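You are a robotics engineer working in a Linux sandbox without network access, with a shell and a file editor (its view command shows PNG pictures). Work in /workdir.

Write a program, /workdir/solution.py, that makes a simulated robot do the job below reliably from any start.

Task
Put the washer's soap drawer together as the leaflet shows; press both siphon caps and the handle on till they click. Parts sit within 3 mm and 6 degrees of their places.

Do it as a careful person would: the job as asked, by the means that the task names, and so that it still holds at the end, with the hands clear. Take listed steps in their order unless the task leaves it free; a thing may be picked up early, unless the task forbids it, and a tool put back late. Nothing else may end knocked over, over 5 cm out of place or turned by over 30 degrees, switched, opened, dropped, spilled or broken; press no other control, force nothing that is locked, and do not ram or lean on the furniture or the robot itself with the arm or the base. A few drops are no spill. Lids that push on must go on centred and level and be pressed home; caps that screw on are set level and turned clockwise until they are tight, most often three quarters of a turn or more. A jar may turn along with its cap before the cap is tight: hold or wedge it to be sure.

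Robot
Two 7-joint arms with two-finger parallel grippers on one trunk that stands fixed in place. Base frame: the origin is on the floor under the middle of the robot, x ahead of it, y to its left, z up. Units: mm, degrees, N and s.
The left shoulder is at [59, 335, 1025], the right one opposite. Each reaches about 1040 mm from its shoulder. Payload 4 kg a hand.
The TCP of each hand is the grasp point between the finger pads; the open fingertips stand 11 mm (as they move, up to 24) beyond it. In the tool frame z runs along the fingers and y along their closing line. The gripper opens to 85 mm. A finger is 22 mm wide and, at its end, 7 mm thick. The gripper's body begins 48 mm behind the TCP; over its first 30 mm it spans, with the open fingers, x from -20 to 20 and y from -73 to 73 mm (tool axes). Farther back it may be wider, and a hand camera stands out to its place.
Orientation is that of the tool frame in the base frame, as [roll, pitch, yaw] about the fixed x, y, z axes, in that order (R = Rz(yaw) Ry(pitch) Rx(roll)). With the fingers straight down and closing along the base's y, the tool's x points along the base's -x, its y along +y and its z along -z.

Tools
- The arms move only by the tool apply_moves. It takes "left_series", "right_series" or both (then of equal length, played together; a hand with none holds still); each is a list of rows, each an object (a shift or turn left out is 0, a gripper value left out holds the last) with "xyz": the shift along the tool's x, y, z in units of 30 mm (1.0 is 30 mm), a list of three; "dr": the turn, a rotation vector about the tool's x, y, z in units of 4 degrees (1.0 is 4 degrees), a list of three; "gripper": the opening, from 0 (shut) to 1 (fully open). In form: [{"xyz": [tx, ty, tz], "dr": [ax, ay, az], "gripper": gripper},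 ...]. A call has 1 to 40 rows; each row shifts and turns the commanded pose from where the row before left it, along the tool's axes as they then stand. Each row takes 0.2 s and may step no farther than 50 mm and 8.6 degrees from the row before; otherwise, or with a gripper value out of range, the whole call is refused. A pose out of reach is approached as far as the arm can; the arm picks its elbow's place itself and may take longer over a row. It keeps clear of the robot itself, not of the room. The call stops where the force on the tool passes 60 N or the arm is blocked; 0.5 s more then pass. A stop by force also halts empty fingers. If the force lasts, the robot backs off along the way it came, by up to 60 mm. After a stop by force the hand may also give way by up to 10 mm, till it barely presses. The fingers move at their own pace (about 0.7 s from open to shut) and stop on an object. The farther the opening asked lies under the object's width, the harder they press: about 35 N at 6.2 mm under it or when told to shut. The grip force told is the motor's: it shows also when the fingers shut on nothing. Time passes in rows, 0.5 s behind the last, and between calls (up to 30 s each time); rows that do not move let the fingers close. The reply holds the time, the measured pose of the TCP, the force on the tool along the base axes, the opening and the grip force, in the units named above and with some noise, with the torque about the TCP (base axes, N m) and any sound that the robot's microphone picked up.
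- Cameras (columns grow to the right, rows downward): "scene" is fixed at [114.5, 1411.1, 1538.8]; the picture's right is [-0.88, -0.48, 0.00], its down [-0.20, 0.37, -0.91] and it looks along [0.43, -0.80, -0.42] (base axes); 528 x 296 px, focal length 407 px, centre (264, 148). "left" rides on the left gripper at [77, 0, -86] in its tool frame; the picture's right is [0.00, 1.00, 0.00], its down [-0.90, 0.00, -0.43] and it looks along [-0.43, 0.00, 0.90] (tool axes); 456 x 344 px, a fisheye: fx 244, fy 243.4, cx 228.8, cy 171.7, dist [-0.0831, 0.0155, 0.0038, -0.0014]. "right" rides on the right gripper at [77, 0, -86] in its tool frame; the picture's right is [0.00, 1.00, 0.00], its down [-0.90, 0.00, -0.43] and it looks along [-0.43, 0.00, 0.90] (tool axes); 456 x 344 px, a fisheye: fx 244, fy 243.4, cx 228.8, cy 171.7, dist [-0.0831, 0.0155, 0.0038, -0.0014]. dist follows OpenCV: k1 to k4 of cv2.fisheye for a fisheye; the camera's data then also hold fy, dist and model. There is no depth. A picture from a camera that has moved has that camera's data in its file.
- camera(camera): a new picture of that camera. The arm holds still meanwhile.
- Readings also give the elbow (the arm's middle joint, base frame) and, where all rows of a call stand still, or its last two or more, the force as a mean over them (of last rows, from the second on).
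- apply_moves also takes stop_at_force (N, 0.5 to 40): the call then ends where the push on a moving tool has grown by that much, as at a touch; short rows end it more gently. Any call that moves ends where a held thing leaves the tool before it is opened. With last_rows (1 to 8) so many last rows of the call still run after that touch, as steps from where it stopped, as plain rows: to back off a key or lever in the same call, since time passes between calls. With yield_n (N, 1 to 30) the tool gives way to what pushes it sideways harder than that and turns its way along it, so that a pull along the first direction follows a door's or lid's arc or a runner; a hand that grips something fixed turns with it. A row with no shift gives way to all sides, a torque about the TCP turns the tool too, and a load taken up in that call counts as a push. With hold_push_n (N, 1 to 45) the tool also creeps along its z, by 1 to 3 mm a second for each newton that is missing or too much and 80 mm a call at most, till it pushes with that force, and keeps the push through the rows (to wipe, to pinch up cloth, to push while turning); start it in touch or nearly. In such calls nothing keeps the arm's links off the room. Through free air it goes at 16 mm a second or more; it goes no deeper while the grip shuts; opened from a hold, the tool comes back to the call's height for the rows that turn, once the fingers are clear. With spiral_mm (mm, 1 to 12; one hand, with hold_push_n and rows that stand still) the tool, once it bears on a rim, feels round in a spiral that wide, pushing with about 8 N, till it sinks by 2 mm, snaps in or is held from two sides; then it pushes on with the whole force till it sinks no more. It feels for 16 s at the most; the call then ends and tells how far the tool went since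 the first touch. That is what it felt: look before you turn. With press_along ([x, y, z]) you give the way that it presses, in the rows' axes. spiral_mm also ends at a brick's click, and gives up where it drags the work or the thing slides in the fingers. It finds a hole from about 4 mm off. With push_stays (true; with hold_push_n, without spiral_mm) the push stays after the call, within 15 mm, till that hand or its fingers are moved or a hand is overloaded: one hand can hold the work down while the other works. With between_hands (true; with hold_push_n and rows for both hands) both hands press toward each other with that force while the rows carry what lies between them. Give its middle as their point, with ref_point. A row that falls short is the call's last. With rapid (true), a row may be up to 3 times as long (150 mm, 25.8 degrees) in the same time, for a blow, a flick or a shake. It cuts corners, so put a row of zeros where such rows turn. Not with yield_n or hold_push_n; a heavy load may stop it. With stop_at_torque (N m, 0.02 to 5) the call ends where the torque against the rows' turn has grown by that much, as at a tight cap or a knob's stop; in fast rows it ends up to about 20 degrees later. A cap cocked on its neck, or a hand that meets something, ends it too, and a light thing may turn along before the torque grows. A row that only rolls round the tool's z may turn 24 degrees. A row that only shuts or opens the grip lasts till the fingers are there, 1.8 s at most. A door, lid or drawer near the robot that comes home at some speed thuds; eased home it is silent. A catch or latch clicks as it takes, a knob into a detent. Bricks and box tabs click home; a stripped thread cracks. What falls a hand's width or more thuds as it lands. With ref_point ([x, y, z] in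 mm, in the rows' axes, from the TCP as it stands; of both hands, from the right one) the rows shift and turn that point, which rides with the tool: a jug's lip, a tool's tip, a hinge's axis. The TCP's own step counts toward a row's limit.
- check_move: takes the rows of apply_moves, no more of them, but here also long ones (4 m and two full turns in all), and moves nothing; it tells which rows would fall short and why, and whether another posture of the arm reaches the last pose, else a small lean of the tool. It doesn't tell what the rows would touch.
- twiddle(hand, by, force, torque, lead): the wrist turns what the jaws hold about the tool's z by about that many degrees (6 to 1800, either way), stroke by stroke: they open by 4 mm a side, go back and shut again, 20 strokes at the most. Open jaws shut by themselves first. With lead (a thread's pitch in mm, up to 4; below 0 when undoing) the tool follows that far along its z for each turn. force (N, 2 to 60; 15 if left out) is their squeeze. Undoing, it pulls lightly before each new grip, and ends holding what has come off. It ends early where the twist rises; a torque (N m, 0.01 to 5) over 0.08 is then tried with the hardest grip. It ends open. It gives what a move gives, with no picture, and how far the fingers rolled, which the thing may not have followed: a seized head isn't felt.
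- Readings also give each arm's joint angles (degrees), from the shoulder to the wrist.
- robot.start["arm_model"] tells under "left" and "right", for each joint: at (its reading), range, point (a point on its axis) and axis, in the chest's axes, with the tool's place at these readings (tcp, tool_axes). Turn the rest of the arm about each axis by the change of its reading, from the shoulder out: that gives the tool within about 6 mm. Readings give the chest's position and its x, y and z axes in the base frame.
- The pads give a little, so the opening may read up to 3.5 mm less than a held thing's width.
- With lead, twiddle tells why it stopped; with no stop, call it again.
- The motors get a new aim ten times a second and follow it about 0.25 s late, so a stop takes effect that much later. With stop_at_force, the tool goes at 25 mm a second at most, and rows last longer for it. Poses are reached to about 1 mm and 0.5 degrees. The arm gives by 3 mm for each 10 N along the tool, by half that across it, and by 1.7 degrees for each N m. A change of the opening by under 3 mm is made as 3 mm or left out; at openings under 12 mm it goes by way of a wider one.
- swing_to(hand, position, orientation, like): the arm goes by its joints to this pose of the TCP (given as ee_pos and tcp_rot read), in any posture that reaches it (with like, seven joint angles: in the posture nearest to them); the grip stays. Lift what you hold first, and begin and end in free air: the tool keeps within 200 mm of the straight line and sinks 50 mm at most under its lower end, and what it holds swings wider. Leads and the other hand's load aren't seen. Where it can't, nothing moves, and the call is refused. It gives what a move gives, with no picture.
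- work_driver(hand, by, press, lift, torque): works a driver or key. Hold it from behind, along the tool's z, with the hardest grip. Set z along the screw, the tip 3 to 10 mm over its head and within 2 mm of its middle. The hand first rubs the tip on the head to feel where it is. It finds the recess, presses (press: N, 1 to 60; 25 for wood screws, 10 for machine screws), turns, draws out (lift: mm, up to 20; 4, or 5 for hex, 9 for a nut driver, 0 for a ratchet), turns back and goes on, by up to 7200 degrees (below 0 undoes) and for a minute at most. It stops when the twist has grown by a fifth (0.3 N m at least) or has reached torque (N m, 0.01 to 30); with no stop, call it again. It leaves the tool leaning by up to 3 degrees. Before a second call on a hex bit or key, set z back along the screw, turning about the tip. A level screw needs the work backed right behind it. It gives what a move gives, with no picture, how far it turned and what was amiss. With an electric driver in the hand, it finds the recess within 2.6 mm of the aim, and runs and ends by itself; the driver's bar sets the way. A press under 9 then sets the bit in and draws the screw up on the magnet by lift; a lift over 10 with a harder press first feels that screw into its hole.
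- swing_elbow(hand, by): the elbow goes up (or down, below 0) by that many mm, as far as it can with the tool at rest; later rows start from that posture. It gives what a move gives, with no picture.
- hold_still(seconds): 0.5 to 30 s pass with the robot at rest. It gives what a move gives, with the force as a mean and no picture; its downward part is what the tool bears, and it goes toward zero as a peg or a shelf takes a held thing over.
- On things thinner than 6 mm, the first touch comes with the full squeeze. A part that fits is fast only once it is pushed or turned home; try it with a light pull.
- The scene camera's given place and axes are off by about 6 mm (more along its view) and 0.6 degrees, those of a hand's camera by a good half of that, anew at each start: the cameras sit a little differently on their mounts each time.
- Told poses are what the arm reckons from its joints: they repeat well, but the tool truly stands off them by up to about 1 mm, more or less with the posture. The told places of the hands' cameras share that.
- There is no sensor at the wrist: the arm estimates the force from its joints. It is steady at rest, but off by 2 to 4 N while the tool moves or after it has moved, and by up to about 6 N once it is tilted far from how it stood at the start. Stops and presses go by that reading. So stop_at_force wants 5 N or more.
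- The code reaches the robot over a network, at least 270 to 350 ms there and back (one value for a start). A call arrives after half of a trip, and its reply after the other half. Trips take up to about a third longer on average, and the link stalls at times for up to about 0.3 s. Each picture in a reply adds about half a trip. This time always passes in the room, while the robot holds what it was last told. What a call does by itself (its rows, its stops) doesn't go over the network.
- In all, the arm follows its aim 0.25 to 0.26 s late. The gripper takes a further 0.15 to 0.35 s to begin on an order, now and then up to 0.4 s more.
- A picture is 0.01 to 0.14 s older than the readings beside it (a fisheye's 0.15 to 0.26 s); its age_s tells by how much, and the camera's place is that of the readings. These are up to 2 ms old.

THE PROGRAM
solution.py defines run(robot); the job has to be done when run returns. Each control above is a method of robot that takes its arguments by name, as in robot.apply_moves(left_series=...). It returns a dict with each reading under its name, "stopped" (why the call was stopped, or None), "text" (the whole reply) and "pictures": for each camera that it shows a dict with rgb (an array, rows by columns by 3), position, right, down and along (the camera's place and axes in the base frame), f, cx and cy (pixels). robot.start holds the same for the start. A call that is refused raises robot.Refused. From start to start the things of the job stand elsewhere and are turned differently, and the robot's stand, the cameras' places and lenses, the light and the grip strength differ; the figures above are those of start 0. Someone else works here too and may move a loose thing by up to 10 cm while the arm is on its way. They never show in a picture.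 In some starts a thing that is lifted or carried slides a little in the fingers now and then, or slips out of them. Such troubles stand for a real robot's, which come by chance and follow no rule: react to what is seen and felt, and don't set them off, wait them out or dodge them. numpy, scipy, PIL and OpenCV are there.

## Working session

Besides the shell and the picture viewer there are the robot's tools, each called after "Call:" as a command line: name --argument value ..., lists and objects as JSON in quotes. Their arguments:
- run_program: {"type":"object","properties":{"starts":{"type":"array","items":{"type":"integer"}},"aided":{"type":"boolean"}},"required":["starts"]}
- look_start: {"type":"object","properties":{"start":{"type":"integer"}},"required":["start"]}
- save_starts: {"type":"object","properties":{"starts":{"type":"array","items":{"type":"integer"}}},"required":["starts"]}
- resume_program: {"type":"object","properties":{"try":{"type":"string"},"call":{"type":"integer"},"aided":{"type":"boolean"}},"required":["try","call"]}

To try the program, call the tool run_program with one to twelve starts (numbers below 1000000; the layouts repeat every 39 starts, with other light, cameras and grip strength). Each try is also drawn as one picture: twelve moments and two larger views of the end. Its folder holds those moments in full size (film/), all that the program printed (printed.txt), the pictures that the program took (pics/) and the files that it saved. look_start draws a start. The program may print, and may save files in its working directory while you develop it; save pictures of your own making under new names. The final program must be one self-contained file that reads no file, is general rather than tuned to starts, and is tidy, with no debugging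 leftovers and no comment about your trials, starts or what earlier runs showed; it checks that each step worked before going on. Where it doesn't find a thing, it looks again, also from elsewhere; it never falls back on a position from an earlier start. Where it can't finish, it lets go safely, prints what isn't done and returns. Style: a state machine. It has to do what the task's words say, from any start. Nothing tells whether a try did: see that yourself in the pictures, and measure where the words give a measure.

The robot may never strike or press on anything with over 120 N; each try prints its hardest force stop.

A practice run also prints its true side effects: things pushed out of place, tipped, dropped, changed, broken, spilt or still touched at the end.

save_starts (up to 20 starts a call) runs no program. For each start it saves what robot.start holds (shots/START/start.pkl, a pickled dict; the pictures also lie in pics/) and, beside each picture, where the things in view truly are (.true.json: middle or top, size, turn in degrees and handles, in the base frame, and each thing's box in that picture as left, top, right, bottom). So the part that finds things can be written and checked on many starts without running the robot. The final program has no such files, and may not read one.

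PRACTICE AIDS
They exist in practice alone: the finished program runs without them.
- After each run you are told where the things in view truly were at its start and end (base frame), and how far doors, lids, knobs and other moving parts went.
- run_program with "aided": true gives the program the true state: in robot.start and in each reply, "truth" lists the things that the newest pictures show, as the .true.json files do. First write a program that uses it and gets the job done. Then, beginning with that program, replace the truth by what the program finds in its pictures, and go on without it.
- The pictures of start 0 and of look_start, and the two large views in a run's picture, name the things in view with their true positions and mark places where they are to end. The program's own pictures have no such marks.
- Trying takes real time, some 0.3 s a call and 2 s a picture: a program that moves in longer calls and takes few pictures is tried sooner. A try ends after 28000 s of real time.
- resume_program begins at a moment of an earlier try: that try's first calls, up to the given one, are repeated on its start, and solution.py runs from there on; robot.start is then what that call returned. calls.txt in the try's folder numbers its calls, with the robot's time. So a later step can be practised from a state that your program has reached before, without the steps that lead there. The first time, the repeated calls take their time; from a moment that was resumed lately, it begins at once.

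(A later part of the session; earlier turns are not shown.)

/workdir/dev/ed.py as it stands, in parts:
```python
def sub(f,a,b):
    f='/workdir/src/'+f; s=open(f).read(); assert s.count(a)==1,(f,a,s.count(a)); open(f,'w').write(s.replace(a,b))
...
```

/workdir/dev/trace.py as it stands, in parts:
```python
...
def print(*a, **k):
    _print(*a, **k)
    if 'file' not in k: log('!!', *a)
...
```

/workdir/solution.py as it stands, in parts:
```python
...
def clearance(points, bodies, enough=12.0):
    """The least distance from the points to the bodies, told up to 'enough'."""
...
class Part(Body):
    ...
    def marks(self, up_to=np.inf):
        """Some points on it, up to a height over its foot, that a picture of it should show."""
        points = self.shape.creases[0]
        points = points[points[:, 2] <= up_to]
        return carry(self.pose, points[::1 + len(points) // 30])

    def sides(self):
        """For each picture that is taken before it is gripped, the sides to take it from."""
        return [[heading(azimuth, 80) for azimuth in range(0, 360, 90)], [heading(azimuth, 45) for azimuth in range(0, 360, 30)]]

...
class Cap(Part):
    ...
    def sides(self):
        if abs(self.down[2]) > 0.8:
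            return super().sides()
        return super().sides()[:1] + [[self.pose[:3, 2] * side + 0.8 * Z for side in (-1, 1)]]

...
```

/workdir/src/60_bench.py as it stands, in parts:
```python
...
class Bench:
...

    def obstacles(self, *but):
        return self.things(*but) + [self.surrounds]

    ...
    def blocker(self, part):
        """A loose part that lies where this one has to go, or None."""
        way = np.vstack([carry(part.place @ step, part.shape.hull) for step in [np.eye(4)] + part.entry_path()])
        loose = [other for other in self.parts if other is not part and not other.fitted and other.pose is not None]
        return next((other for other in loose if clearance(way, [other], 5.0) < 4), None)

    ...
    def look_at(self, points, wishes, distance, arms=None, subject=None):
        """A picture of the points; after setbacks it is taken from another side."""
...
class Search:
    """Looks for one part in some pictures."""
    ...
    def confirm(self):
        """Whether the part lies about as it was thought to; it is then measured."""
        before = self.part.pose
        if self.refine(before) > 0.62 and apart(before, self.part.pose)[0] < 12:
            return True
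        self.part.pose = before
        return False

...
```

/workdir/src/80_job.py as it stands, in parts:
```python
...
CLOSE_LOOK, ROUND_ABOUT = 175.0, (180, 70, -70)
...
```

```bash
cd /workdir; sed -n 261,507p src/60_bench.py
```

```text
    def tour(self):
        """Pictures of the whole table."""
        return [self.look_at(self.patch(*patch), [wish], distance, [arm]) for arm in self.arms[::-1]
                for patch, wish, distance in (((10, arm.side * 270, 0, 120, 80), heading(-90 * arm.side, 85), 310),
                                              ((10, arm.side * 330, 0, 120, 50), heading(90 * arm.side, 62), 290),
                                              ((0, arm.side * 20, RIM, 110, 110), Z, 240),
                                              (DRAWER_TOP, heading(90 * arm.side, 52), 230),
                                              (DRAWER_TOP, heading(180, 55), 210))]

    # ---- measuring things

    def find_kit(self, views):
        """Sets the cameras' places and colours, and the places of the board, the shell and the leaflet."""
        pads = Body(OPEN_PADS, np.eye(4))
        pad_views = [view_of_pads([view for view in views if view.arm is arm]) for arm in self.arms]
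        for view in pad_views:
            find_mount(view, pads)
        fit_edges([silhouette(view, "wood") for view in views], {self.board: play(15, (0.01, 0.01, 3))},
                  [], [self.shell], reaches=(24, 18, 12, 8, 6, 4))
        self.shell.pose = self.board.pose @ SHELL_STANDS
        fit_edges(views + pad_views, {self.shell: play(3, (0.01, 0.01, 1))}, [pads],
                  reaches=(6, 5, 4, 3, 2, 2, 1.5, 1.5), mounts=True)
        if support(views, self.shell, [])[0] < 0.62:
            raise Trouble("the drawer's shell is not plain to see")
        self.lay_out(self.shell.pose @ inverse(SHELL_STANDS))
        for view in views:
            view.casts.clear()
        floor = self.patch(*SHELL_STANDS[:2, 3], FLOOR + 0.5, 55, 100, 12)
        for arm in self.arms:
            tones = np.vstack([sample(view.rgb, view.project(floor)[None])[0][view.sees(floor, [self.shell])]
                               for view in views if view.arm is arm])
            tint = tones[np.argsort(tones.sum(1))[:len(tones) // 3]].mean(0)
            arm.white = tint / tint.mean() * np.median(tones)
        places = [self.board.pose @ shift(x, y) @ LEAFLET_STANDS for x in (0, 7) for y in range(-140, 100, 4)]
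        self.leaflet.pose = max(places, key=lambda place: support(views, Body(SHEET, place), [self.shell])[0])

    def ground(self, *but):
        return Ground(self.board.pose, self.things(self.table, *but))

    def put_shell(self, place, was, *but):
        """Gives the shell a new place; the parts that are in it go along."""
        for part in self.parts:
            if (part.fitted or part.clicked) and part.pose is not None and part not in but:
                part.pose = place @ inverse(was) @ part.pose
        self.shell.pose = place

    def fit_shell(self, views, start, slack=play((1, 1.5, 0.5), (0.05, 0.05, 0.3)), free=()):
        """Measures the shell, with the free bodies, from a start; tells how well the pictures bear it out."""
        free = {self.shell: slack, **dict(free)}
        self.put_shell(start, self.shell.pose, *free)
        fit_edges(views, free, [], self.things(*free), reaches=(5, 4, 3, 2, 1.5, 1.5))
        self.put_shell(self.shell.pose, start, *free)
        return support(views, self.shell, self.things(self.shell))[0]

    @property
    def shell_shift(self):
        """How the shell stands off its place in the fixture, which is open toward the front."""
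        return offset(self.board.pose @ SHELL_STANDS, self.shell.pose)

    def follow_shell(self, views):
        """Measures the shell again; it may have slid in its fixture, or together with the board."""
        before = self.shell.pose
        found = [(self.fit_shell(views, before), self.shell.pose)]
        for enough, steps in ((0.85, (0,)), (0.6, (-5, 5))):
            if best_of(found)[0] < enough:
                found += [(self.fit_shell(views, before @ shift(x, y), play((3, 3, 0.3), (0.05, 0.05, 1))) - 0.06, self.shell.pose)
                          for x, y in itertools.product(steps, (0, -6, 6, -12, 12, 20))]
        self.fit_shell(views, best_of(found)[1])
        if apart(before, self.shell.pose)[0] > 3:
            x, y, _, _, _, yaw = self.shell_shift
            boards = [self.board.pose @ SHELL_STANDS @ nudge((x, along, 0, 0, 0, yaw)) @ inverse(SHELL_STANDS)
                      for along in (min(y, 0), y)]
            self.board.pose = self.racks.pose = max(
                boards, key=lambda board: support(views, Body(RACKS, board), self.things(self.racks, self.board))[0])

    def borne_out(self, part, views):
        """How well the edges in the pictures bear out a part's pose (1 at best)."""
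        share, count = support(views, part, self.things(part))
        return share * min(count / 40, 1)

    def gauge(self, part, views, slack):
        """Measures a part and what it goes on in the same pictures; tells how well they bear the part out."""
        free = {part: slack} if part.base is self.shell else {part: slack, part.base: play(0.7, 0.5)}
        self.fit_shell(views, self.shell.pose, free=free)
        return self.borne_out(part, views)

    def shows_in_place(self, part, views):
        """Whether the pictures show a part in its place; it can be no deeper than that, whatever is measured."""
        self.follow_shell(views)
        part.pose = part.place
        share = self.gauge(part, views, play(2, 3))
        part.pose = pose(np.clip(-offset(part.place, part.pose)[2], 0, 4) * part.place[:3, 2]) @ part.pose
        return share > 0.5 and part.in_place()

    def gauge_load(self, arm, views):
        """Measures how a part sits in the fingers, in which it may have slid and swung."""
        part, others, found = arm.load, self.things(arm.load), []
        slack = play((3, 0.7, 3), (1.5, 5, 1.5), arm.tool[:3, :3])
        for x, z, swing in sorted(itertools.product((0, -5, 5), (0, 5, -5, 10), (0, -8, 8, -16, 16)), key=np.linalg.norm):
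            part.pose = arm.tool @ nudge((x, 0, z, 0, swing, 0)) @ inverse(arm.hold)
            fit_edges(views, {part: slack}, [], others, reaches=(5, 4, 3, 2, 1.5, 1.5))
            slid = apart(part.pose, arm.tool @ inverse(arm.hold))[1]
            found.append((self.borne_out(part, views) - 0.006 * slid, part.pose))
            if found[-1][0] > 0.72:
                break
        part.pose = best_of(found)[1]
        if self.gauge(part, views, slack) < 0.5:
            raise Trouble(f"the {part.name} is not plain to see in the fingers")
        arm.hold = inverse(part.pose) @ arm.tool


class Search:
    """Looks for one part in some pictures."""

    def __init__(self, bench, part, views):
        self.bench, self.part, self.ground = bench, part, bench.ground(part)
        self.evidence = [view.evidence(part.colour, bench.table, bench.things(part)) for view in views]

    def watching(self, point):
        """The evidence of the pictures that were taken near a point and face it."""
        return [seen for seen in self.evidence if np.linalg.norm(seen.view.eye - point) < 450
                and seen.view.sees(point[None], [])[0]]

    def patches(self):
        """The middles of the biggest patches of the part's colour on which the pictures agree."""
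        grid = np.moveaxis(np.mgrid[TABLE.low[0]:TABLE.high[0]:4, TABLE.low[1]:TABLE.high[1]:4, :1], 0, -1)[:, :, 0]
        spots, size, plans = [carry(self.bench.board.pose, grid + height * Z) for height in (2, 14, 35, 60)], self.part.shape.size, []
        for level, points in enumerate(spots):
            votes = np.array([vote(seen, points) for seen in self.evidence])
            pro, contra = np.maximum(votes, 0).sum(0), np.maximum(-votes, 0).sum(0)
            plans.append(cv2.GaussianBlur(np.maximum(pro - 0.7 * contra, 0.15 * pro), (0, 0), size / 20) * (1 - level / 10))
        plans, spots = np.array(plans), np.array(spots)
        for _ in range(4):
            spot = spots[np.unravel_index(plans.argmax(), plans.shape)]
            if plans.max() > 0.03:
                yield spot
            plans[np.linalg.norm((spots - spot)[..., :2], axis=-1) < size / 2] = 0

    def merit(self, evidence, poses):
        """How well poses cover the part's colour, and rest low on what is under them."""
        shape = self.part.shape
        right, wrong = coverage(evidence, shape, poses)
        height = (poses @ np.r_[shape.middle, 1])[:, 2] - self.bench.board.pose[2, 3]
        return right - wrong - 0.002 * height - 0.02 * np.minimum(np.abs(self.ground.misfit(shape, poses)), 15)

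    def resting(self, spot, merit):
        """The best poses near a spot in which the part lies flat."""
        shape, settle = self.part.shape, partial(self.ground.settle, self.part.shape)
        steps = [(*heading(azimuth) * shape.size / 6 * far, 0, 0, yaw) for yaw in range(0, 360, 15)
                 for far, azimuth in [(0, 0)] + [(1, azimuth) for azimuth in range(0, 360, 60)]]
        for rest in self.part.rests:
            poses = settle(pose(spot) @ nudge(steps) @ rest @ pose(-shape.middle))
            first = poses[merit(poses).argmax()]
            for best in (first, turn(Z, 180, carry(first, shape.middle)) @ first):
                for spreads in ((shape.size / 9, shape.size / 9, 0, 0, 0, 14), (2, 2, 0, 5, 5, 3)):
                    best = climb(merit, best, spreads, shape.middle, settle=settle)
                yield best

    def leaning(self, spot, merit):
        """The best poses near a spot in which the part lies anyhow."""
        shape, random = self.part.shape, np.random.default_rng(2)
        steps = np.hstack([random.normal(size=(2000, 3)) * shape.size / 12,
                           Rotation.random(2000, random_state=2).as_rotvec(degrees=True)])
        poses = self.ground.settle(shape, pose(spot) @ nudge(steps) @ pose(-shape.middle))
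        spreads = np.repeat([shape.size / 12, 14], 3)
        poses = np.array([climb(merit, start, spreads, shape.middle, 5) for start in poses[np.argsort(-merit(poses))[:8]]])
        best = poses[merit(poses).argmax()]
        for axis, degrees in [(X, 0), (X, 180), (Y, 90), (Y, 180), (Y, 270), (Z, 180)]:
            yield climb(merit, best @ turn(axis, degrees, shape.middle), spreads / 2, shape.middle, 9)

    def guesses(self, way):
        """The six likeliest rough poses of the part, of which a patch gives three at the most."""
        found = []
        for spot in [spot for spot in self.patches() if len(self.watching(spot)) > 1]:
            merit = partial(self.merit, self.watching(spot))
            found += heapq.nlargest(3, ((merit(place[None])[0], place) for place in way(spot, merit)), key=lambda guess: guess[0])
        return [place for value, place in heapq.nlargest(6, found, key=lambda guess: guess[0]) if value > 0.03]

    def refine(self, start):
        """Fits the part from a rough pose, and tells how well the pictures bear that out (1 at best).
        A tilt of a few degrees is only believed if the part does not fit without it."""
        part = self.part
        part.pose = start
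        evidence = self.watching(part.middle)
        if not evidence or not self.bench.over_table(part.middle):
            return 0.0
        views, others = [seen.view for seen in evidence], self.bench.things(part)
        fit_edges(views, {part: play(3, 5)}, [], others, reaches=(5, 4, 3, 2))
        found = [self.at_rest(evidence, part.levelled())]
        if 0.2 < found[0][0] < 0.7:
            part.pose = start
            fit_edges(views, {part: play(3, 5)}, [], others, reaches=(7, 6, 5, 4, 3, 2))
            found.append(self.at_rest(evidence, part.pose))
        merit, part.pose = best_of(found)
        return merit

    def at_rest(self, evidence, start):
        """The merit and the pose of the part when it is set on what is under it and fitted closely."""
        part, views = self.part, [seen.view for seen in evidence]
        misfit = self.ground.misfit(part.shape, start[None])[0]
        part.pose = shift(z=misfit * (abs(misfit) < 6)) @ start
        fit_edges(views, {part: play((2, 2, 0.25), (1, 1, 3))}, [], self.bench.things(part), reaches=(3, 2, 1.5, 1.5))
        right, wrong = (share[0] for share in coverage(evidence, part.shape, part.pose[None]))
        agreement = np.clip((right - wrong + 0.01) / (right + wrong + 0.04) / 0.5, 0, 1)
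        return self.bench.borne_out(part, views) * agreement * (1 if abs(misfit) < 6 else 0.75), part.pose

    def explained(self, start):
        """How many more edge points than by chance the part accounts for, and its pose, when it is fitted from a start."""
        self.refine(start)
        share, count = support([seen.view for seen in self.watching(self.part.middle)], self.part, self.bench.things(self.part))
        return count * (share - 0.3), self.part.pose

    def bears_out(self):
        """Whether nothing in the pictures speaks against the part's being where it is thought to be."""
        part, views = self.part, [seen.view for seen in self.evidence]
        twin = Body(part.shape, part.pose)
        others = self.bench.things(part)
        fit_edges(views, {twin: play(1.5, 1.5)}, [], others, reaches=(4, 3, 2))
        share, count = support(views, twin, others)
        right, wrong = coverage(self.evidence, part.shape, twin.pose[None])
        return (share > 0.4 or count < 25) and wrong[0] < right[0] + 0.05

    def confirm(self):
        """Whether the part lies about as it was thought to; it is then measured."""
        before = self.part.pose
        if self.refine(before) > 0.62 and apart(before, self.part.pose)[0] < 12:
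            return True
        self.part.pose = before
        return False

    def spot(self):
        """Looks for the part; its pose is None if it is not in the pictures.  Where it was and where
        it came are tried first, and less proof will do there."""
        part, found = self.part, [(0.0, None)]
        for start in (part.pose, None if part.rack is None else self.bench.board.pose @ part.rack):
            if start is not None and best_of(found)[0] < 0.7:
                found.append((self.refine(start), part.pose))
        expected = best_of(found)
        for way in (self.resting, self.leaning):
            if best_of(found)[0] < 0.7:
                found += [(self.refine(start), part.pose) for start in self.guesses(way)]
        merit, place = best_of(found)
        part.pose = place if merit > 0.48 else expected[1] if expected[0] > 0.33 else None
        if part.pose is not None and part.pose is not expected[1] and part.lookalikes:
            part.pose = best_of([self.explained(place @ flip) for flip in (np.eye(4), *part.lookalikes)])[1]
        return part.pose is not None
```

```bash
cd /workdir; cat src/70_plans.py
```

```text
# ------------------------------------------------------------------ choosing a grip

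Plan = namedtuple("Plan", "arm grip gap place final onward", defaults=[None])
FINGER_GAP, APPROACH, STAND_OFF = 5.0, 40.0, 55.0
PUSHING_GAP, PUSHING_LEANS = 4.0, [(X, 0)] + list(itertools.product((X, Y), (-15, 15, -30, 30)))
ANY_WAY_UP = nudge(np.hstack([np.zeros((4000, 3)), Rotation.random(4000, random_state=3).as_rotvec(degrees=True)]))


def open_hand(grip, gap):
    return hand_shape(round(min(grip.width + 2 * gap, FULL_OPENING)))


def finger_room(bench, part, place, grip, gap):
    """The room that the hand has round a part that stands at a place; 0 if it touches the ground."""
    hull, tool = open_hand(grip, gap).hull, place @ grip.hold
    points = carry(tool, hull)
    if abs(tool[2, 1]) > 0.85 or clearance(points, [bench.board, bench.table], 1.0) < 0.8:
        return 0.0
    points = np.vstack([points] + [carry(above(tool, height), hull[::2]) for height in (APPROACH / 2, APPROACH)])
    return clearance(points, bench.obstacles(part, bench.board, bench.table), 8.0)


def ease(arm, tools, stations=(np.eye(4), shift(z=60)), steepest=62):
    """What it costs to work at these tool poses; it is infinite where the arm cannot."""
    slack = np.min([arm.slack(station @ tools) for station in stations], axis=0)
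    tilt = np.degrees(np.arccos(np.clip(-tools[..., 2, 2], -1, 1)))
    cost = 0.6 * np.maximum(22 - slack, 0) + (tilt / 15) ** 2 + 0.02 * arm.trespass(tools)
    return np.where((slack > 0) & (tilt < steepest), cost, np.inf)


class Planner:
    """Finds the shortest way for a part from where it lies to its place."""

    def __init__(self, bench, part):
        self.bench, self.part = bench, part
        self.least_room = max(1.2 - 0.3 * bench.unrest, 0.3)

    def room_here(self, grip):
        """The room that the hand has for a grip on the part, and the gap to leave on either side."""
        if grip.width and clearance(carry(grip.hold, open_hand(grip, FINGER_GAP / 2).hull), [Body(self.part.shape, np.eye(4))], 1) < 0.5:
            return 0.0, 0.0
        room = finger_room(self.bench, self.part, self.part.pose, grip, FINGER_GAP)
        if room > FINGER_GAP / 2:
            return room, FINGER_GAP
        return min(finger_room(self.bench, self.part, self.part.pose, grip, FINGER_GAP / 2), FINGER_GAP / 2), FINGER_GAP / 2

    def costs_here(self, arm, grips):
        whims = self.bench.random.uniform(0, 5 * self.bench.unrest, len(grips))
        return ease(arm, self.part.pose @ np.array([grip.hold for grip in grips])) + [grip.cost for grip in grips] + whims

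    def pairings(self, grips, places, extras, final):
        """Plans that take the part to one of the places in one grip, the cheapest first."""
        room_here = lru_cache(None)(lambda g: self.room_here(grips[g]))
        room_there = lru_cache(None)(
            lambda p, g: finger_room(self.bench, self.part, places[p], grips[g], 0 if final else FINGER_GAP))

        def cramped(arm, p, g):
            if room_here(g)[0] > self.least_room and room_there(p, g) > (0.5 if final else 1.2):
                return 4 * (16 - room_here(g)[0] - room_there(p, g))
            return None

        choices, stations = [], self.part.stations() if final else (np.eye(4), shift(z=60))
        for arm in self.bench.arms:
            costs = self.costs_here(arm, grips)
            for g in np.flatnonzero(np.isfinite(costs)):
                totals = costs[g] + extras + ease(arm, places @ grips[g].hold, stations)
                choices += [(totals[p], arm, p, g) for p in np.flatnonzero(np.isfinite(totals))]
        for arm, p, g in cheapest_first(choices, cramped, 1000):
            yield Plan(arm, grips[g], room_here(g)[1], places[p], final)

    def direct(self):
        places = self.part.place @ np.array(self.part.twins)
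        return next(self.pairings(self.part.grips(), places, np.zeros(len(places)), True), None)

    def free_spots(self):
        """The middles of the emptiest patches in each half of the board, and the room that they have."""
        bench = self.bench
        points = bench.patch(0, 0, 8, BOARD.high[0] - 40, BOARD.high[1] - 40, 25)
        bodies = bench.things(self.part, bench.board, bench.table) + [Body(PANEL, bench.shell.pose @ shift(0, 155))]
        room = np.min([body.shape.distance(carry(inverse(body.pose), points)) for body in bodies], axis=0)
        for side in (-1, 1) * 4:
            best = np.argmax(room * (side * (points[:, 1] - bench.board.pose[1, 3]) > 0))
            if room[best] > 22:
                yield points[best], room[best]
            room[np.linalg.norm(points - points[best], axis=1) < 45] = 0

    def shifts(self):
        """Plans that put the part down on a free patch of the board."""
        bench, part, choices = self.bench, self.part, []
        others = bench.things(part, bench.board, bench.table)
        for (spot, room), yaw, (rest, cost) in itertools.product(self.free_spots(), range(0, 360, 30), part.set_downs()):
            place = pose(spot) @ turn(Z, yaw) @ rest @ pose(-part.shape.middle)
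            place[2, 3] += bench.board.pose[2, 3] - carry(place, part.shape.hull)[:, 2].min()
            if clearance(carry(place, part.shape.hull), others) > 10:
                choices.append((place, cost + 0.2 * max(60 - room, 0)))
        return self.pairings(part.loose_grips(), *map(np.array, zip(*choices)), False) if choices else iter(())

    def by_stops(self, stops):
        """The first move of a way with so many stops on the board."""
        part, start, tried = self.part, self.part.pose, set()
        if not stops:
            return self.direct() or (self.hand_over() if part.passes else None)
        for plan in self.shifts():
            if plan.place.tobytes() not in tried:
                tried.add(plan.place.tobytes())
                part.pose = plan.place
                onward = part.topples() or any(self.by_stops(fewer) for fewer in range(stops))
                part.pose = start
                if onward:
                    return plan
                if len(tried) > 4 * stops ** 3:
                    break
        return None

    def meeting(self, giver, first, taker, second):
        """Where in the air both hands can hold the part with these grips, or None."""
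        bench, part, giving = self.bench, self.part, Body(open_hand(first, FINGER_GAP), first.hold)
        taking = open_hand(second, FINGER_GAP).hull
        if any(clearance(carry(second.hold @ shift(z=-back), taking), [giving], 31) < room
               for back, room in ((0, 5), (20, 5), (STAND_OFF, 20))):
            return None
        choices = []
        for (spot, room), height in itertools.product(itertools.islice(self.free_spots(), 4), (90, 140)):
            places = pose(spot + height * Z) @ ANY_WAY_UP @ pose(-part.shape.middle)
            tools = [places @ first.hold, places @ second.hold]
            spread = giver.side * (giver.joints(tools[0])[0] - taker.joints(tools[1])[0])[:, 1]
            costs = (ease(giver, tools[0], steepest=95) + ease(taker, tools[1], steepest=95)
                     + 0.1 * (height - room - spread) + np.where(spread > 220, 0, np.inf))
            choices += [(costs[k], places[k]) for k in np.argsort(costs)[:12] if np.isfinite(costs[k])]
        points = np.vstack([part.shape.hull, carry(first.hold, giving.shape.hull), carry(second.hold, taking)])[::3]
        clear = (place for _, place in sorted(choices, key=lambda choice: choice[0])
                 if clearance(carry(place, points), bench.obstacles(part), 30) > 25)
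        return next(clear, None)

    def hand_over(self):
        """A plan that picks the part up anyhow and passes it to the other hand."""
        bench, part, grips = self.bench, self.part, self.part.loose_grips()
        endings = sorted(((ease(arm, part.place @ twin @ grip.hold, part.stations()) + grip.cost,
                           Plan(arm, grip, FINGER_GAP, part.place @ twin, True))
                          for arm, twin, grip in itertools.product(bench.arms, part.twins, part.grips())),
                         key=lambda ending: ending[0])
        endings = [plan for cost, plan in endings[:60]
                   if np.isfinite(cost) and finger_room(bench, part, plan.place, plan.grip, 0) > 1.2]
        choices = [(cost, arm, grip) for arm in bench.arms
                   for cost, grip in zip(self.costs_here(arm, grips), grips) if np.isfinite(cost)]

        def cramped(arm, grip):
            room = self.room_here(grip)[0]
            return 3 * (8 - room) if room > self.least_room else None

        for giver, grip in cheapest_first(choices, cramped, 24):
            for ending in [plan for plan in endings if plan.arm is not giver][:16]:
                place = self.meeting(giver, grip, ending.arm, ending.grip)
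                if place is not None:
                    return Plan(giver, grip, self.room_here(grip)[1], place, False, ending)
        return None

    def best(self):
        return self.by_stops(0) or self.by_stops(1) or self.by_stops(2)

    def openness(self, places):
        """How far the part's middle would be from other things and from the edges of the board."""
        bench, middles = self.bench, (places @ np.r_[self.part.shape.middle, 1])[:, :3]
        rooms = [body.shape.distance(carry(inverse(body.pose), middles)) + (body is bench.racks) * 45
                 for body in bench.things(self.part, bench.board, bench.table)]
        inside = (BOARD.high[:2] - np.abs(carry(inverse(bench.board.pose), middles)[:, :2])).min(1)
        return np.minimum(np.min(rooms + [1.5 * inside + 35], axis=0), 95)

    def pushers(self, way, length, ground):
        """Poses of the shut fingers just behind the part, from which they can push it along the ground."""
        part, hull, across = self.part, hand_shape(0).hull, np.cross(Z, way)
        points = carry(part.pose, part.shape.hull)
        points = points[np.abs((points - part.middle) @ across) < 9]
        rear = part.middle + way * ((points - part.middle) @ way).min()
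        level = ground.level(rear + np.arange(-20, length, 3)[:, None] * way + np.array([-12, 0, 12])[:, None, None] * across) + 1.2
        points = points[points[:, 2] > level + 1.5]
        for (axis, lean), yaw in itertools.product(PUSHING_LEANS if len(points) else (), range(0, 360, 90)):
            tool = frame_of(part.middle, -Z, across) @ turn(axis, lean) @ turn(Z, yaw)
            tool[2, 3] += level - carry(tool, hull)[:, 2].min()
            fingers = carry(tool, hull)
            fingers = fingers[fingers[:, 2] < points[:, 2].max() + 2]
            tool[:3, 3] += way * ((points @ way).min() - (fingers @ way).max() - PUSHING_GAP) + across * (
                (part.middle - fingers.mean(0)) @ across)
            yield Grip(inverse(part.pose) @ tool, 0, 0.3 * abs(lean))

    def shove(self):
        """A plan that pushes the part out into the open with the shut fingers, or None."""
        bench, part, choices = self.bench, self.part, []
        ground, lengths = bench.ground(part), np.arange(5, 120, 5)
        for way in map(heading, range(0, 360, 15)):
            places = np.array([pose(way * length) @ part.pose for length in lengths])
            free = np.cumprod(ground.lifts(part.shape, places)[0] < 1.5) * (lengths >= 20)
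            costs = np.where(free, 0.15 * lengths - self.openness(places), np.inf)
            best = costs.argmin()
            grips = list(self.pushers(way, lengths[best], ground)) if free.any() else []
            for arm in bench.arms if grips else ():
                choices += [(cost + costs[best], arm, grip, places[best])
                            for cost, grip in zip(self.costs_here(arm, grips), grips) if np.isfinite(cost)]

        def cramped(arm, grip, place):
            start = part.pose @ grip.hold
            way_in = np.vstack([carry(above(start, height), hand_shape(0).hull) for height in (0, 12, 25, APPROACH)])
            room = min(finger_room(bench, part, part.pose, grip, 0), clearance(way_in, [part]))
            for step in blend(part.pose, place, 15):
                room = min(room, finger_room(bench, part, step, grip, 0)) if room > self.least_room else room
            return 5 * (PUSHING_GAP - room) if room > self.least_room and arm.slack([place @ grip.hold])[0] > 0 else None

        return next((Plan(arm, grip, 0, place, False) for arm, grip, place in cheapest_first(choices, cramped, 30)), None)

    def prod(self):
        """A plan to push the part home with the shut fingers."""
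        return next(self.pairings(self.part.prods(), self.part.pose[None], np.zeros(1), False), None)
```

```bash
cd /workdir; cat src/80_job.py; cat dev/trace.py
```

```text
# ------------------------------------------------------------------ the job

CLOSE_LOOK, ROUND_ABOUT = 175.0, (180, 70, -70)
MOST_SETBACKS, MOST_MOVES = 10, 14


class Job:
    """The state machine: each state is a method that returns the next one."""

    def __init__(self, robot):
        self.bench = Bench(robot)
        self.part = self.plan = self.arm = None
        self.views, self.surveyed = [], False
        self.moves = self.misses = self.fumbles = 0

    def run(self):
        state = self.find_board
        while state:
            try:
                state = state()
            except (Trouble, self.bench.robot.Refused) as trouble:
                print(f"{state.__name__}: {trouble}")
                self.bench.unrest += 1
                state = self.recover if self.bench.unrest < MOST_SETBACKS + 6 else None
        missing = [part.name for part in self.bench.parts if not part.fitted]
        print("Not done: " + ", ".join(missing) if missing else "The drawer is put together.")

    @property
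    def due(self):
        """The part that comes next in the leaflet."""
        return next((part for part in self.bench.parts if not part.fitted), None)

    @property
    def worn_out(self):
        return self.bench.unrest >= MOST_SETBACKS or self.moves > MOST_MOVES

    # ---- finding the kit

    def find_board(self):
        bench = self.bench
        for arm in bench.arms if bench.unrest else ():
            arm.move([shift(0, 30 * arm.side, 20) @ arm.aim @ turn(Z, 15)])
        self.views += [bench.look(arm) for arm in bench.arms]
        board = find_board(self.views)
        if board is None:
            raise Trouble("the board is not in sight")
        bench.lay_out(board)
        bench.shell.pose, bench.leaflet.pose = board @ SHELL_STANDS, board @ shift(y=-40) @ LEAFLET_STANDS
        return self.survey

    def survey(self):
        bench, views = self.bench, self.bench.tour()
        bench.find_kit(self.views + views)
        self.views, self.surveyed = views, True
        for part in bench.parts:
            part.pose = None if part.rack is None else bench.board.pose @ part.rack
        return self.take_stock

    def search(self):
        self.views = self.bench.tour()
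        self.bench.follow_shell(self.views)
        return self.take_stock

    def take_stock(self):
        """Finds the loose parts; the big ones, and those whose place is known, go first."""
        loose = [part for part in self.bench.parts if not part.fitted]
        for part in sorted(loose, key=lambda part: (isinstance(part, Handle) or part.pose is None, -len(part.shape.hull))):
            Search(self.bench, part, self.views).spot()
        if self.due.pose is None:
            raise Trouble(f"the {self.due.name} is nowhere to be seen")
        return self.choose_part

    # ---- taking a part

    def choose_part(self):
        """The part that is due, or one that lies in its way."""
        if self.worn_out or self.due is None:
            return self.finish
        if self.due.pose is None:
            return self.search
        self.part = self.bench.blocker(self.due) or self.due
        self.moves += 1
        return self.find

    def find(self):
        bench, part = self.bench, self.part
        self.views = [bench.look_at(part.marks(), wishes, CLOSE_LOOK, subject=part) for wishes in part.sides()]
        return self.size_up if Search(bench, part, self.views).confirm() else self.look_round

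    def look_round(self):
        """Looks from three more sides round the spot where the part should have been."""
        bench, part, spot = self.bench, self.part, self.part.middle
        points = spot + np.array(list(itertools.product((-35, 0, 35), (-35, 0, 35), (0,))))
        self.views += [bench.look_at(points, [heading(azimuth, 60)], 205, subject=part) for azimuth in ROUND_ABOUT]
        found = Search(bench, part, self.views).spot()
        return self.size_up if found and np.linalg.norm(part.middle - spot) < 50 else self.choose_part

    def size_up(self):
        """Decides what the part needs; one that has clicked on is not pulled at."""
        bench, part = self.bench, self.part
        if part is not self.due and part is not bench.blocker(self.due):
            return self.choose_part
        if isinstance(part, Cap) and not part.orient(self.views, bench.things(part)):
            ends = [part.pose[:3, 2] * side + 0.8 * Z for side in (-1, 1)]
            self.views += [bench.look_at(part.marks(), [end], CLOSE_LOOK, subject=part) for end in ends if end[2] > 0]
            if not part.orient(self.views, bench.things(part)) and part.down[2] < -0.8:
                raise Trouble("it is not plain which end of the cap is open")
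        if part.miss()[0] < 30:
            bench.follow_shell(self.views)
            if part.clicked and not part.engaged():
                return self.search
        if part.engaged() and not (part.clicked and part.in_place()):
            return self.press_home
        return self.done if part.in_place() else self.choose_grip

    def choose_grip(self):
        planner = Planner(self.bench, self.part)
        self.plan = planner.best() if self.part is self.due else next(planner.shifts(), None)
        if self.plan is None or self.misses > 1:
            self.plan, self.misses = planner.shove() or self.plan, 0
        if self.plan is None:
            raise Trouble(f"there is no way to take the {self.part.name}")
        self.fumbles = 0
        return self.reach if self.plan.grip.width else self.shove

    def shove(self):
        """Pushes a part that the fingers cannot get round out into the open."""
        part, arm = self.part, self.plan.arm
        self.come_behind(self.plan)
        way = unit(self.plan.place[:3, 3] - part.pose[:3, 3])
        arm.follow([pose(PUSHING_GAP * way) @ self.plan.place @ self.plan.grip.hold], step=4, stop_at_force=12)
        part.pose = pose(-PUSHING_GAP * way) @ arm.tool @ inverse(self.plan.grip.hold)
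        arm.follow([pose(-PUSHING_GAP * way) @ arm.tool], step=4)
        self.bench.let_go(arm, 0, above(arm.aim, APPROACH))
        return self.choose_part

    def come_behind(self, plan):
        """Brings the shut fingers down behind the part."""
        arm, ready = plan.arm, self.part.pose @ plan.grip.hold
        arm.set_fingers(0)
        self.bench.travel(arm, above(ready, APPROACH))
        arm.trim(above(ready, APPROACH - 15))
        arm.way_back = above(ready, APPROACH)
        if arm.follow([ready], step=5, stop_at_force=10) and apart(arm.tool, ready)[0] > 3:
            raise Trouble(f"the fingers met something on the way to the {self.part.name}")

    def reach(self):
        """Brings the open fingers over the part and makes sure that it is still there."""
        bench, part, arm, grip = self.bench, self.part, self.plan.arm, self.plan.grip
        arm.open_round(grip.width, self.plan.gap)
        bench.travel(arm, above(part.pose @ grip.hold, APPROACH))
        view, before = bench.look(arm), part.pose
        if not Search(bench, part, [view]).bears_out():
            raise Trouble(f"the {part.name} is not where it was")
        Search(bench, part, self.views + [view]).refine(before)
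        return self.take

    def take(self):
        bench, part, arm, grip = self.bench, self.part, self.plan.arm, self.plan.grip
        grasp = part.pose @ grip.hold
        arm.trim(above(grasp, APPROACH - 15))
        self.misses += 1
        self.close_on(grasp, above(grasp, APPROACH))
        self.misses = 0
        others = bench.obstacles(part)
        height = next((height for height in (25, 45, 70) if bench.room(arm, above(grasp, height), others) > 4), 90)
        if arm.follow([above(grasp, height)], step=5, stop_at_force=min(11 + 2 * bench.unrest, 20)):
            arm.follow([grasp], step=3, stop_at_force=10)
            bench.let_go(arm, 2, above(grasp, APPROACH))
            raise Trouble(f"the {part.name} does not come free")
        return self.carry_on

    def close_on(self, grasp, way_back):
        part, plan, arm = self.part, self.plan, self.plan.arm
        arm.way_back = way_back
        if arm.follow([grasp], step=5, stop_at_force=10):
            raise Trouble(f"the fingers met something on the way to the {part.name}")
        arm.grasp(part, plan.grip.width)
        twin = inverse(part.place) @ plan.place if plan.final else np.eye(4)
        arm.load, arm.hold, arm.way_back, self.arm = part, twin @ plan.grip.hold, None, arm

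    def carry_on(self):
        return self.aim if self.plan.final else self.pass_on if self.plan.onward else self.set_down

    def set_down(self):
        bench, arm = self.bench, self.arm
        down = self.plan.place @ arm.hold
        bench.travel(arm, shift(z=25) @ down)
        arm.trim(shift(z=12) @ down)
        arm.follow([shift(z=-0.5) @ down], step=2, stop_at_force=7)
        bench.let_go(arm, FINGER_GAP, above(arm.aim, APPROACH))
        return self.choose_part

    def pass_on(self):
        """Holds the part out to the other hand, which takes it as it is needed."""
        bench, part, giver, onward = self.bench, self.part, self.arm, self.plan.onward
        taker, hold, plan = onward.arm, onward.grip.hold, self.plan
        bench.travel(giver, plan.place @ giver.hold)
        taker.open_round(onward.grip.width, onward.gap)
        bench.travel(taker, part.pose @ hold @ shift(z=-STAND_OFF))
        bench.gauge_load(giver, [bench.look(arm) for arm in bench.arms])
        way_back = part.pose @ hold @ shift(z=-STAND_OFF)
        taker.trim(part.pose @ hold @ shift(z=-30))
        self.plan = onward
        try:
            self.close_on(part.pose @ hold, way_back)
        except Trouble:
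            self.plan = plan
            raise
        bench.let_go(giver, FINGER_GAP, giver.aim @ shift(z=-STAND_OFF))
        return self.aim

    # ---- putting it in

    def aim(self):
        """Holds the part just before its place and measures how it sits in the fingers."""
        bench, part, arm = self.bench, self.part, self.arm
        bench.travel(arm, part.place @ shift(z=6) @ part.entry_path()[0] @ arm.hold)
        marks = np.vstack([part.marks(25), carry(part.place @ part.entry_path()[-1] @ inverse(part.pose), part.marks(8))])
        views = [bench.look_at(marks, wishes, CLOSE_LOOK, subject=part) for wishes in part.sides_for_aiming()]
        views.append(bench.look(arm))
        bench.follow_shell(views)
        bench.gauge_load(arm, views)
        return self.fit

    def height(self):
        """How far the held part still has to go."""
        return offset(self.part.place, self.part.pose)[2]

    def fit(self):
        part, arm, steps = self.part, self.arm, self.part.entry_path()
        path, clicks = [part.place @ step @ part.guided(arm.hold) for step in steps + [shift(z=-0.5)]], arm.clicks
        arm.trim(path[0])
        stopped = arm.follow(path[1:-1], step=1.5, turn_step=1.5, stop_at_force=12)
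        if not stopped and self.height() < steps[-1][2, 3] + 2.5:
            arm.follow(path[-1:], step=3, stop_at_force=14)
        if isinstance(part, Cap) and self.height() > steps[-1][2, 3] + 1:
            arm.push(-Z, 12, self.height() - steps[-1][2, 3] + 2)
        if part.clicks and self.height() > steps[-1][2, 3] + 1:
            arm.feel_round(-part.place[:3, 2])
        part.clicked = part.clicks and arm.clicks > clicks
        if not part.clicked and self.height() > (steps[-1][2, 3] + 1 if part.clicks else 2.8):
            return self.back_out
        return self.press if part.clicks and not part.clicked else self.release

    def press(self):
        """A part that has not clicked is only let go if it will stay where it is."""
        part, spare = self.part, 3.5 + max(self.bench.shell_shift[1], 0)
        part.clicked = self.arm.push(-part.place[:3, 2], part.hardest_push, self.height() + spare)
        return self.release if part.clicked or part.down[2] < -0.9 else self.back_out

    def back_out(self):
        part, arm = self.part, self.arm
        arm.follow([pose(part.place[:3, 2] * (part.entry_path()[0][2, 3] - self.height())) @ arm.tool], step=4)
        raise Trouble(f"the {part.name} does not go in")

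    def release(self):
        """Lets go; a part that went in past its place has pushed the shell along."""
        bench, part, arm, clicks = self.bench, self.part, self.arm, self.arm.clicks
        bench.put_shell(pose(min(self.height() + 1, 0) * part.place[:3, 2] * (1, 1, 0)) @ bench.shell.pose, bench.shell.pose, part)
        room = finger_room(bench, part, part.place, self.plan.grip._replace(hold=arm.hold), 0)
        bench.let_go(arm, np.clip(room - 1, part.least_gap, FINGER_GAP), pose(5 * part.place[:3, 2]) @ above(arm.aim, APPROACH))
        part.clicked = part.clicked and arm.clicks >= clicks
        return self.check

    def press_home(self):
        """Pushes a part that has not clicked with the shut fingers."""
        bench, part = self.bench, self.part
        plan = Planner(bench, part).prod()
        if plan is None:
            raise Trouble(f"there is no way to push the {part.name}")
        self.come_behind(plan)
        ready = plan.arm.aim
        plan.arm.push(-part.place[:3, 2], part.hardest_push, 20)
        part.clicked = True
        plan.arm.follow([ready], step=5)
        bench.let_go(plan.arm, 0, plan.arm.way_back)
        return self.check

    def check(self):
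        self.views = [self.bench.look(arm) for arm in self.bench.arms]
        return self.done if self.bench.shows_in_place(self.part, self.views) else self.recheck

    def recheck(self):
        """Looks at the part's place from three more sides before the part counts as astray."""
        bench, part = self.bench, self.part
        part.pose = part.place
        self.views += [bench.look_at(part.marks(), [heading(azimuth, 50)], CLOSE_LOOK, subject=part) for azimuth in ROUND_ABOUT]
        if not bench.shows_in_place(part, self.views):
            raise Trouble(f"the {part.name} is not seen in its place")
        return self.done

    def done(self):
        """A part that is in its place is done with, unless it has yet to click."""
        if self.part.clicks and not self.part.clicked:
            return self.press_home
        self.part.fitted = True
        self.bench.unrest = self.moves = 0
        return self.choose_part

    # ---- setbacks and the end

    def recover(self):
        """Frees the hands; a part that is still held is tried again a few times before it is laid aside."""
        bench, self.arm = self.bench, None
        if not self.surveyed:
            return None if self.worn_out else self.find_board if bench.board.pose is None else self.survey
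        for arm in bench.arms:
            if arm.load and arm.holding():
                self.arm = arm
            else:
                if arm.load:
                    arm.load.pose = bench.ground(arm.load).settle(arm.load.shape, [arm.load.pose])[0]
                bench.let_go(arm, 2, arm.way_back)
        if self.arm is None:
            return self.choose_part
        self.fumbles += 1
        if bench.unrest > MOST_SETBACKS + 2:
            return self.lower
        return self.lay_aside if self.worn_out or self.fumbles > 4 else self.carry_on

    def lay_aside(self):
        part, arm = self.part, self.arm
        places = [pose(spot - part.middle) @ part.pose for spot, _ in Planner(self.bench, part).free_spots()] + [part.pose]
        places = self.bench.ground(part).settle(part.shape, places)
        costs = ease(arm, places[:-1] @ arm.hold, steepest=100)
        self.plan = self.plan._replace(place=places[np.argmin(np.r_[costs, 1e6])], final=False, onward=None)
        return self.set_down

    def lower(self):
        """The last resort for a part that can be carried nowhere: straight down till it rests."""
        bench, part, arm = self.bench, self.part, self.arm
        rest = bench.ground(part).settle(part.shape, [part.pose])[0]
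        arm.follow([shift(z=-0.5) @ rest @ arm.hold], step=5, stop_at_force=7)
        bench.let_go(arm, FINGER_GAP, above(arm.aim, APPROACH))
        return self.finish

    def finish(self):
        for arm in self.bench.arms:
            self.bench.park(arm)


def run(robot):
    Job(robot).run()


# ---- debug tracing (development only)
import pickle, time, os, sys
np.set_printoptions(suppress=True, linewidth=200, precision=2)
_LOG = open('log.txt', 'w'); _REC = []; _JOB = [None]
def log(*a): print(*a, file=_LOG, flush=True)
def _r(x, n=1): return np.round(np.asarray(x, float), n).tolist()
def _wrap(cls, name, after=None, before=None):
    f = getattr(cls, name)
    def g(self, *a, **k):
        c = before(self, *a, **k) if before else None
        r = f(self, *a, **k)
        if after: after(self, r, c, *a, **k)
        return r
    g.__name__ = name; setattr(cls, name, g)
def _snapshot(b):
    return dict(shell=b.shell.pose, leaflet=b.leaflet.pose, board=b.board.pose, parts=[(p.pose, p.fitted) for p in b.parts], mounts=[a.mount for a in b.arms], white=[a.white for a in b.arms],
                loads=[(b.parts.index(a.load), a.hold) if a.load else None for a in b.arms])
import io, base64
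_STATES = []; _CALLS = [0]
def _objects(job):
    b = job.bench
    return [job, b, *b.arms, b.board, b.table, b.racks, b.shell, b.leaflet, b.surrounds, *b.parts]
def _freeze(job):
    objs = _objects(job)
    class P(pickle.Pickler):
        def persistent_id(self, o):
            for i, x in enumerate(objs):
                if o is x: return ('obj', i)
            if isinstance(o, tuple) and hasattr(o, '_fields'): return ('nt', type(o).__name__, tuple(o))
            if isinstance(o, View): return ('none',)
    f = io.BytesIO()
    P(f).dump([{k: v for k, v in vars(o).items() if k not in ('robot', 'readings', 'shape', 'views', 'goal', 'rack', 'base', 'name', 'colour', 'parts', 'arms')} for o in objs])
    return f.getvalue()
def _thaw(job, data):
    objs = _objects(job)
    class U(pickle.Unpickler):
        def persistent_load(self, t):
            return objs[t[1]] if t[0] == 'obj' else globals()[t[1]](*t[2]) if t[0] == 'nt' else None
    for o, d in zip(objs, U(io.BytesIO(data)).load()): vars(o).update(d)
class _Counted:
    def __init__(self, robot): self._r = robot
    def __getattr__(self, k):
        f = getattr(self._r, k)
        if k in ('start', 'Refused'): return f
        def g(*a, **kw):
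            _CALLS[0] += 1
            return f(*a, **kw)
        return g
def _state(name):
    def before(job, *a, **k):
        _JOB[0] = job
        _STATES.append((_CALLS[0], name, _freeze(job)))
        log(f"== {name} [{job.part.name if job.part else ''}] t={job.bench.readings['time_s']:.0f} cpu={time.process_time():.0f} views={len(_REC)} call={_CALLS[0]}")
    return before
for _n, _f in list(vars(Job).items()):
    if callable(_f) and _n not in ('__init__', 'run', 'height', 'close_on', 'carry_on', 'come_behind') and not _n.startswith('_'): _wrap(Job, _n, before=_state(_n))
def _view(b, v, c, reply, arm):
    v.index = len(_REC)
    _REC.append(dict(pic=reply['pictures'][arm.name], arm=arm.name, readings={k: x for k, x in reply.items() if k not in ('pictures', 'arm_model')}, snap=_snapshot(b)))
_wrap(Bench, 'view', _view)
def _truth(b, p):
    T = [t for t in b.readings.get('truth') or [] if p.name in t['name']]
    return _r(min([p.middle - t['centre'] for t in T], key=np.linalg.norm)) if T and p.pose is not None else ''
def _rel(b, p): return _r(carry(inverse(b.board.pose), p.middle)) if p.pose is not None else None
_MER = []
_wrap(Search, 'refine', lambda b, r, c, *a: _MER.append(round(float(r), 2)))
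def _spot(s, r, c):
    b, p, views = s.bench, s.part, [e.view for e in s.evidence]
    log('  spot', p.name, r, _rel(b, p), _r(p.down, 2) if r else '', _MER[-8:], _truth(b, p), [v.index for v in views][:4]); _MER.clear()
_wrap(Search, 'spot', _spot, lambda *a: _MER.clear()); _wrap(Search, 'confirm', _spot, lambda *a: _MER.clear())
def _gauge(b, r, c, p, views, slack):
    log('  gauge', p.name, round(float(r), 2), 'moved', _r(offset(c[0], p.pose)), 'to place', _r(offset(p.place, p.pose)), 'shell', _r(offset(c[1], b.shell.pose)), _truth(b, p), [v.index for v in views])
_wrap(Bench, 'gauge', _gauge, lambda b, p, v, s: (next((a.tool @ inverse(a.hold) for a in b.arms if a.load is p), p.pose), b.shell.pose))
_wrap(Cap, 'bore', lambda p, r, c, v, o: log('  bore', v.index, round(float(r), 2)))
def _plan(job, r, c):
    pl = job.plan; t = job.part.pose @ pl.grip.hold; u = pl.place @ pl.grip.hold
    log('  plan', pl.arm.name, 'final' if pl.final else 'pass' if pl.onward else 'shift', 'w', pl.grip.width, 'tilts', _r([angle(t[:3, 2], -Z), angle(u[:3, 2], -Z)], 0), 'slack', _r(pl.arm.slack([t, u]), 0),
        'room', _r([finger_room(job.bench, job.part, job.part.pose, pl.grip, pl.gap), finger_room(job.bench, job.part, pl.place, pl.grip, 0)]), 'to', _r(carry(inverse(job.bench.board.pose), pl.place[:3, 3]), 0))
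_wrap(Job, 'choose_grip', _plan)
_wrap(Job, 'reach', lambda job, r, c: (log('  reach', _MER, _r(offset(c, job.part.pose)), _truth(job.bench, job.part)), _MER.clear()), lambda job: (_MER.clear(), job.part.pose)[1])
_NC = [0]
def _call(arm, r, c, rows, **o):
    t = arm.readings['text']; _NC[0] += 1
    extra = ' | '.join(l for l in t.split('\n') if l and not any(l.startswith(k) for k in ('time_s', 'left_', 'right_', 'chest', 'left joints', 'right joints', 'head pan')))
    if o or r or extra or (len(rows) <= 3 and (arm.load or rows[0].get('gripper') == 0)):
        h = _r(offset(arm.load.place, arm.load.pose)) if arm.load and apart(arm.load.place, arm.load.pose)[0] < 80 else ''
        log('   call', arm.name[0], len(rows), o or '', 'F', _r(arm.reading('force'), 0), 'open', arm.opening, float(arm.reading('grasp_force')), h, r or extra[:200])
_wrap(Arm, 'call', _call)
def _follow(arm, r, c, poses, *a, **k):
    d = apart(arm.tool, poses[-1])
    if (d[0] > 4 or d[1] > 2) and sys._getframe(2).f_code.co_name not in ('press', 'push'):
        log('   short', arm.name, _r(d), 'goal', _r(poses[-1][:3, 3], 0), _r(poses[-1][:3, 2], 2), 'model', _r([x for i, x in enumerate(arm.posture(poses[-1])) if i != 4], 0), 'q', _r(arm.reading('joint angles'), 0), 'elbow', _r(arm.reading('elbow'), 0))
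_wrap(Arm, 'follow', _follow)
_print = print
def print(*a, **k):
    _print(*a, **k)
    if 'file' not in k: log('!!', *a)
_run = run
def run(robot):
    robot = _Counted(robot)
    try:
        if 'RESUME' in globals():
            _CALLS[0] = RESUME[0]; job = Job(robot); _thaw(job, base64.b64decode(RESUME[2])); job.bench.unrest = job.moves = 0
            globals().get('TWEAK', lambda job: None)(job)
            job.find_board = getattr(job, RESUME[1]); job.run()
        else: _run(robot)
    except Exception:
        import traceback; log(traceback.format_exc()); raise
    finally: pickle.dump(_REC, open('views.pkl', 'wb')); pickle.dump(_STATES, open('states.pkl', 'wb'))
def _bears(s, r, c):
    p, views = s.part, [e.view for e in s.evidence]
    if len(views) > 1: log('  bears', p.name, r, _r(support(views, p, s.bench.things(p)), 2), _r(np.ravel(coverage(s.evidence, p.shape, p.pose[None])), 2))
_wrap(Search, 'bears_out', _bears)
```

```bash
cd /workdir/dev && cat > /tmp/e1.py <<'EOF'
import sys; sys.path.insert(0,'/workdir/dev')
from ed import *
print(sub.__doc__)
EOF
cat ed.py; cat lg; cat x_drop.py
```

```text
def sub(f,a,b):
    f='/workdir/src/'+f; s=open(f).read(); assert s.count(a)==1,(f,a,s.count(a)); open(f,'w').write(s.replace(a,b))
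def between(f,a,b,new):
    """replace from the start of a up to the start of b (b=None: to the end)"""
    f='/workdir/src/'+f; s=open(f).read(); assert s.count(a)==1,(f,a,s.count(a)); i=s.index(a); j=len(s) if b is None else s.index(b,i+1)
    open(f,'w').write(s[:i]+new+s[j:])
#!/bin/bash
# lg RUN_START [pattern to start from] [width] : compact log
f=$(ls -d /workdir/runs/*$1)/log.txt
sed -n "/${2:-== find}/,\$p" $f | sed 's/head pan, tilt: \[[^]]*\]\( | \)\?//; s/\.0\([],]\)/\1/g; s/the force on the tool changed by as much as was asked.*/FORCE/; s/{.stop_at_force.: \([0-9]*\)}/s\1/' | grep -v "^== \(choose_part\|size_up\|done\|let_go\|recover\|choose_grip\|take\|set_down\|release\)" | grep -v "^   call . [0-9]* s\(10\|20\|7\) F.*[0-9]  *$" | grep -v "^   call . [0-9]*  F.*[0-9]  *$" | cut -c1-${3:-200}


# ---- practice only: let parts fall on their way, to try the recovery
_DROPPED = set(); _RNG = [None]
_move = Arm.move
def _dropping_move(arm, poses, *a, **k):
    job = _JOB[0]
    if _RNG[0] is None: _RNG[0] = np.random.default_rng(int(arm.readings['time_s'] * 1000))
    R = _RNG[0]
    if arm.load and sys._getframe(1).f_code.co_name == 'go' and id(arm.load) not in _DROPPED and len(poses) > 4:
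        if R.random() < (0.3 if isinstance(arm.load, (Cap, Handle)) else 0.75):
            _DROPPED.add(id(arm.load))
            rows = arm.rows(poses, 45.0, 8.4); n = int(R.integers(3, len(rows)))
            for i in range(0, n - 2, 40): arm.call(rows[i:min(i + 40, n - 2)])
            rows[n - 2]['gripper'] = min((arm.opening + 14) / 85, 1)
            arm.call(rows[n - 2:n + 1] + [{}, {}]); arm.call([{'gripper': 0}, {}, {}]); arm.aim = arm.tool
            log('## DROP', arm.load.name, n, len(rows), _rel(job.bench, arm.load))
            raise Trouble(f"the {arm.load.name} was let fall")
    return _move(arm, poses, *a, **k)
Arm.move = _dropping_move
_choose = Job.choose_part
def choose_part(job):
    if (job.worn_out or job.bench.unrest >= 6) and job.due is not None and not any(a.load for a in job.bench.arms):
        print('FATAL', job.due.name); job.due.fitted = True; job.bench.unrest = job.moves = 0
        if sum(1 for p in job.bench.parts if p.fitted and not (p.pose is not None and p.in_place())) > 2: return job.finish
    return _choose(job)
Job.choose_part = choose_part
```

```bash
cd /workdir/dev && cat > /tmp/e1.py <<'EOF'
import sys; sys.path.insert(0,'/workdir/dev')
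from ed import *
sub('80_job.py','''        self.views = [bench.look_at(part.marks(), wishes, CLOSE_LOOK, subject=part) for wishes in part.sides()]
        return''','''        self.views = [bench.look_at(part.marks(), wishes, CLOSE_LOOK, subject=part) for wishes in part.sides()]
        for other in bench.loose(part) if bench.unrest else ():
            if np.linalg.norm(other.middle - part.middle) < 90:
                Search(bench, other, self.views).confirm()
        return''')
sub('60_bench.py','''        loose = [other for other in self.parts if other is not part and not other.fitted and other.pose is not None]
        return next((other for other in loose if clearance(way, [other], 5.0) < 4), None)''','''        return next((other for other in self.loose(part) if clearance(way, [other], 5.0) < 4), None)''')
sub('60_bench.py','''    def obstacles(self, *but):''','''    def loose(self, *but):
        return [part for part in self.parts if not part.fitted and part.pose is not None and part not in but]

    def obstacles(self, *but):''')
EOF
python3 /tmp/e1.py && python3 build.py trace.py && python3 -c "import ast;ast.parse(open('/workdir/solution.py').read())"
```

```text
(no output)
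```

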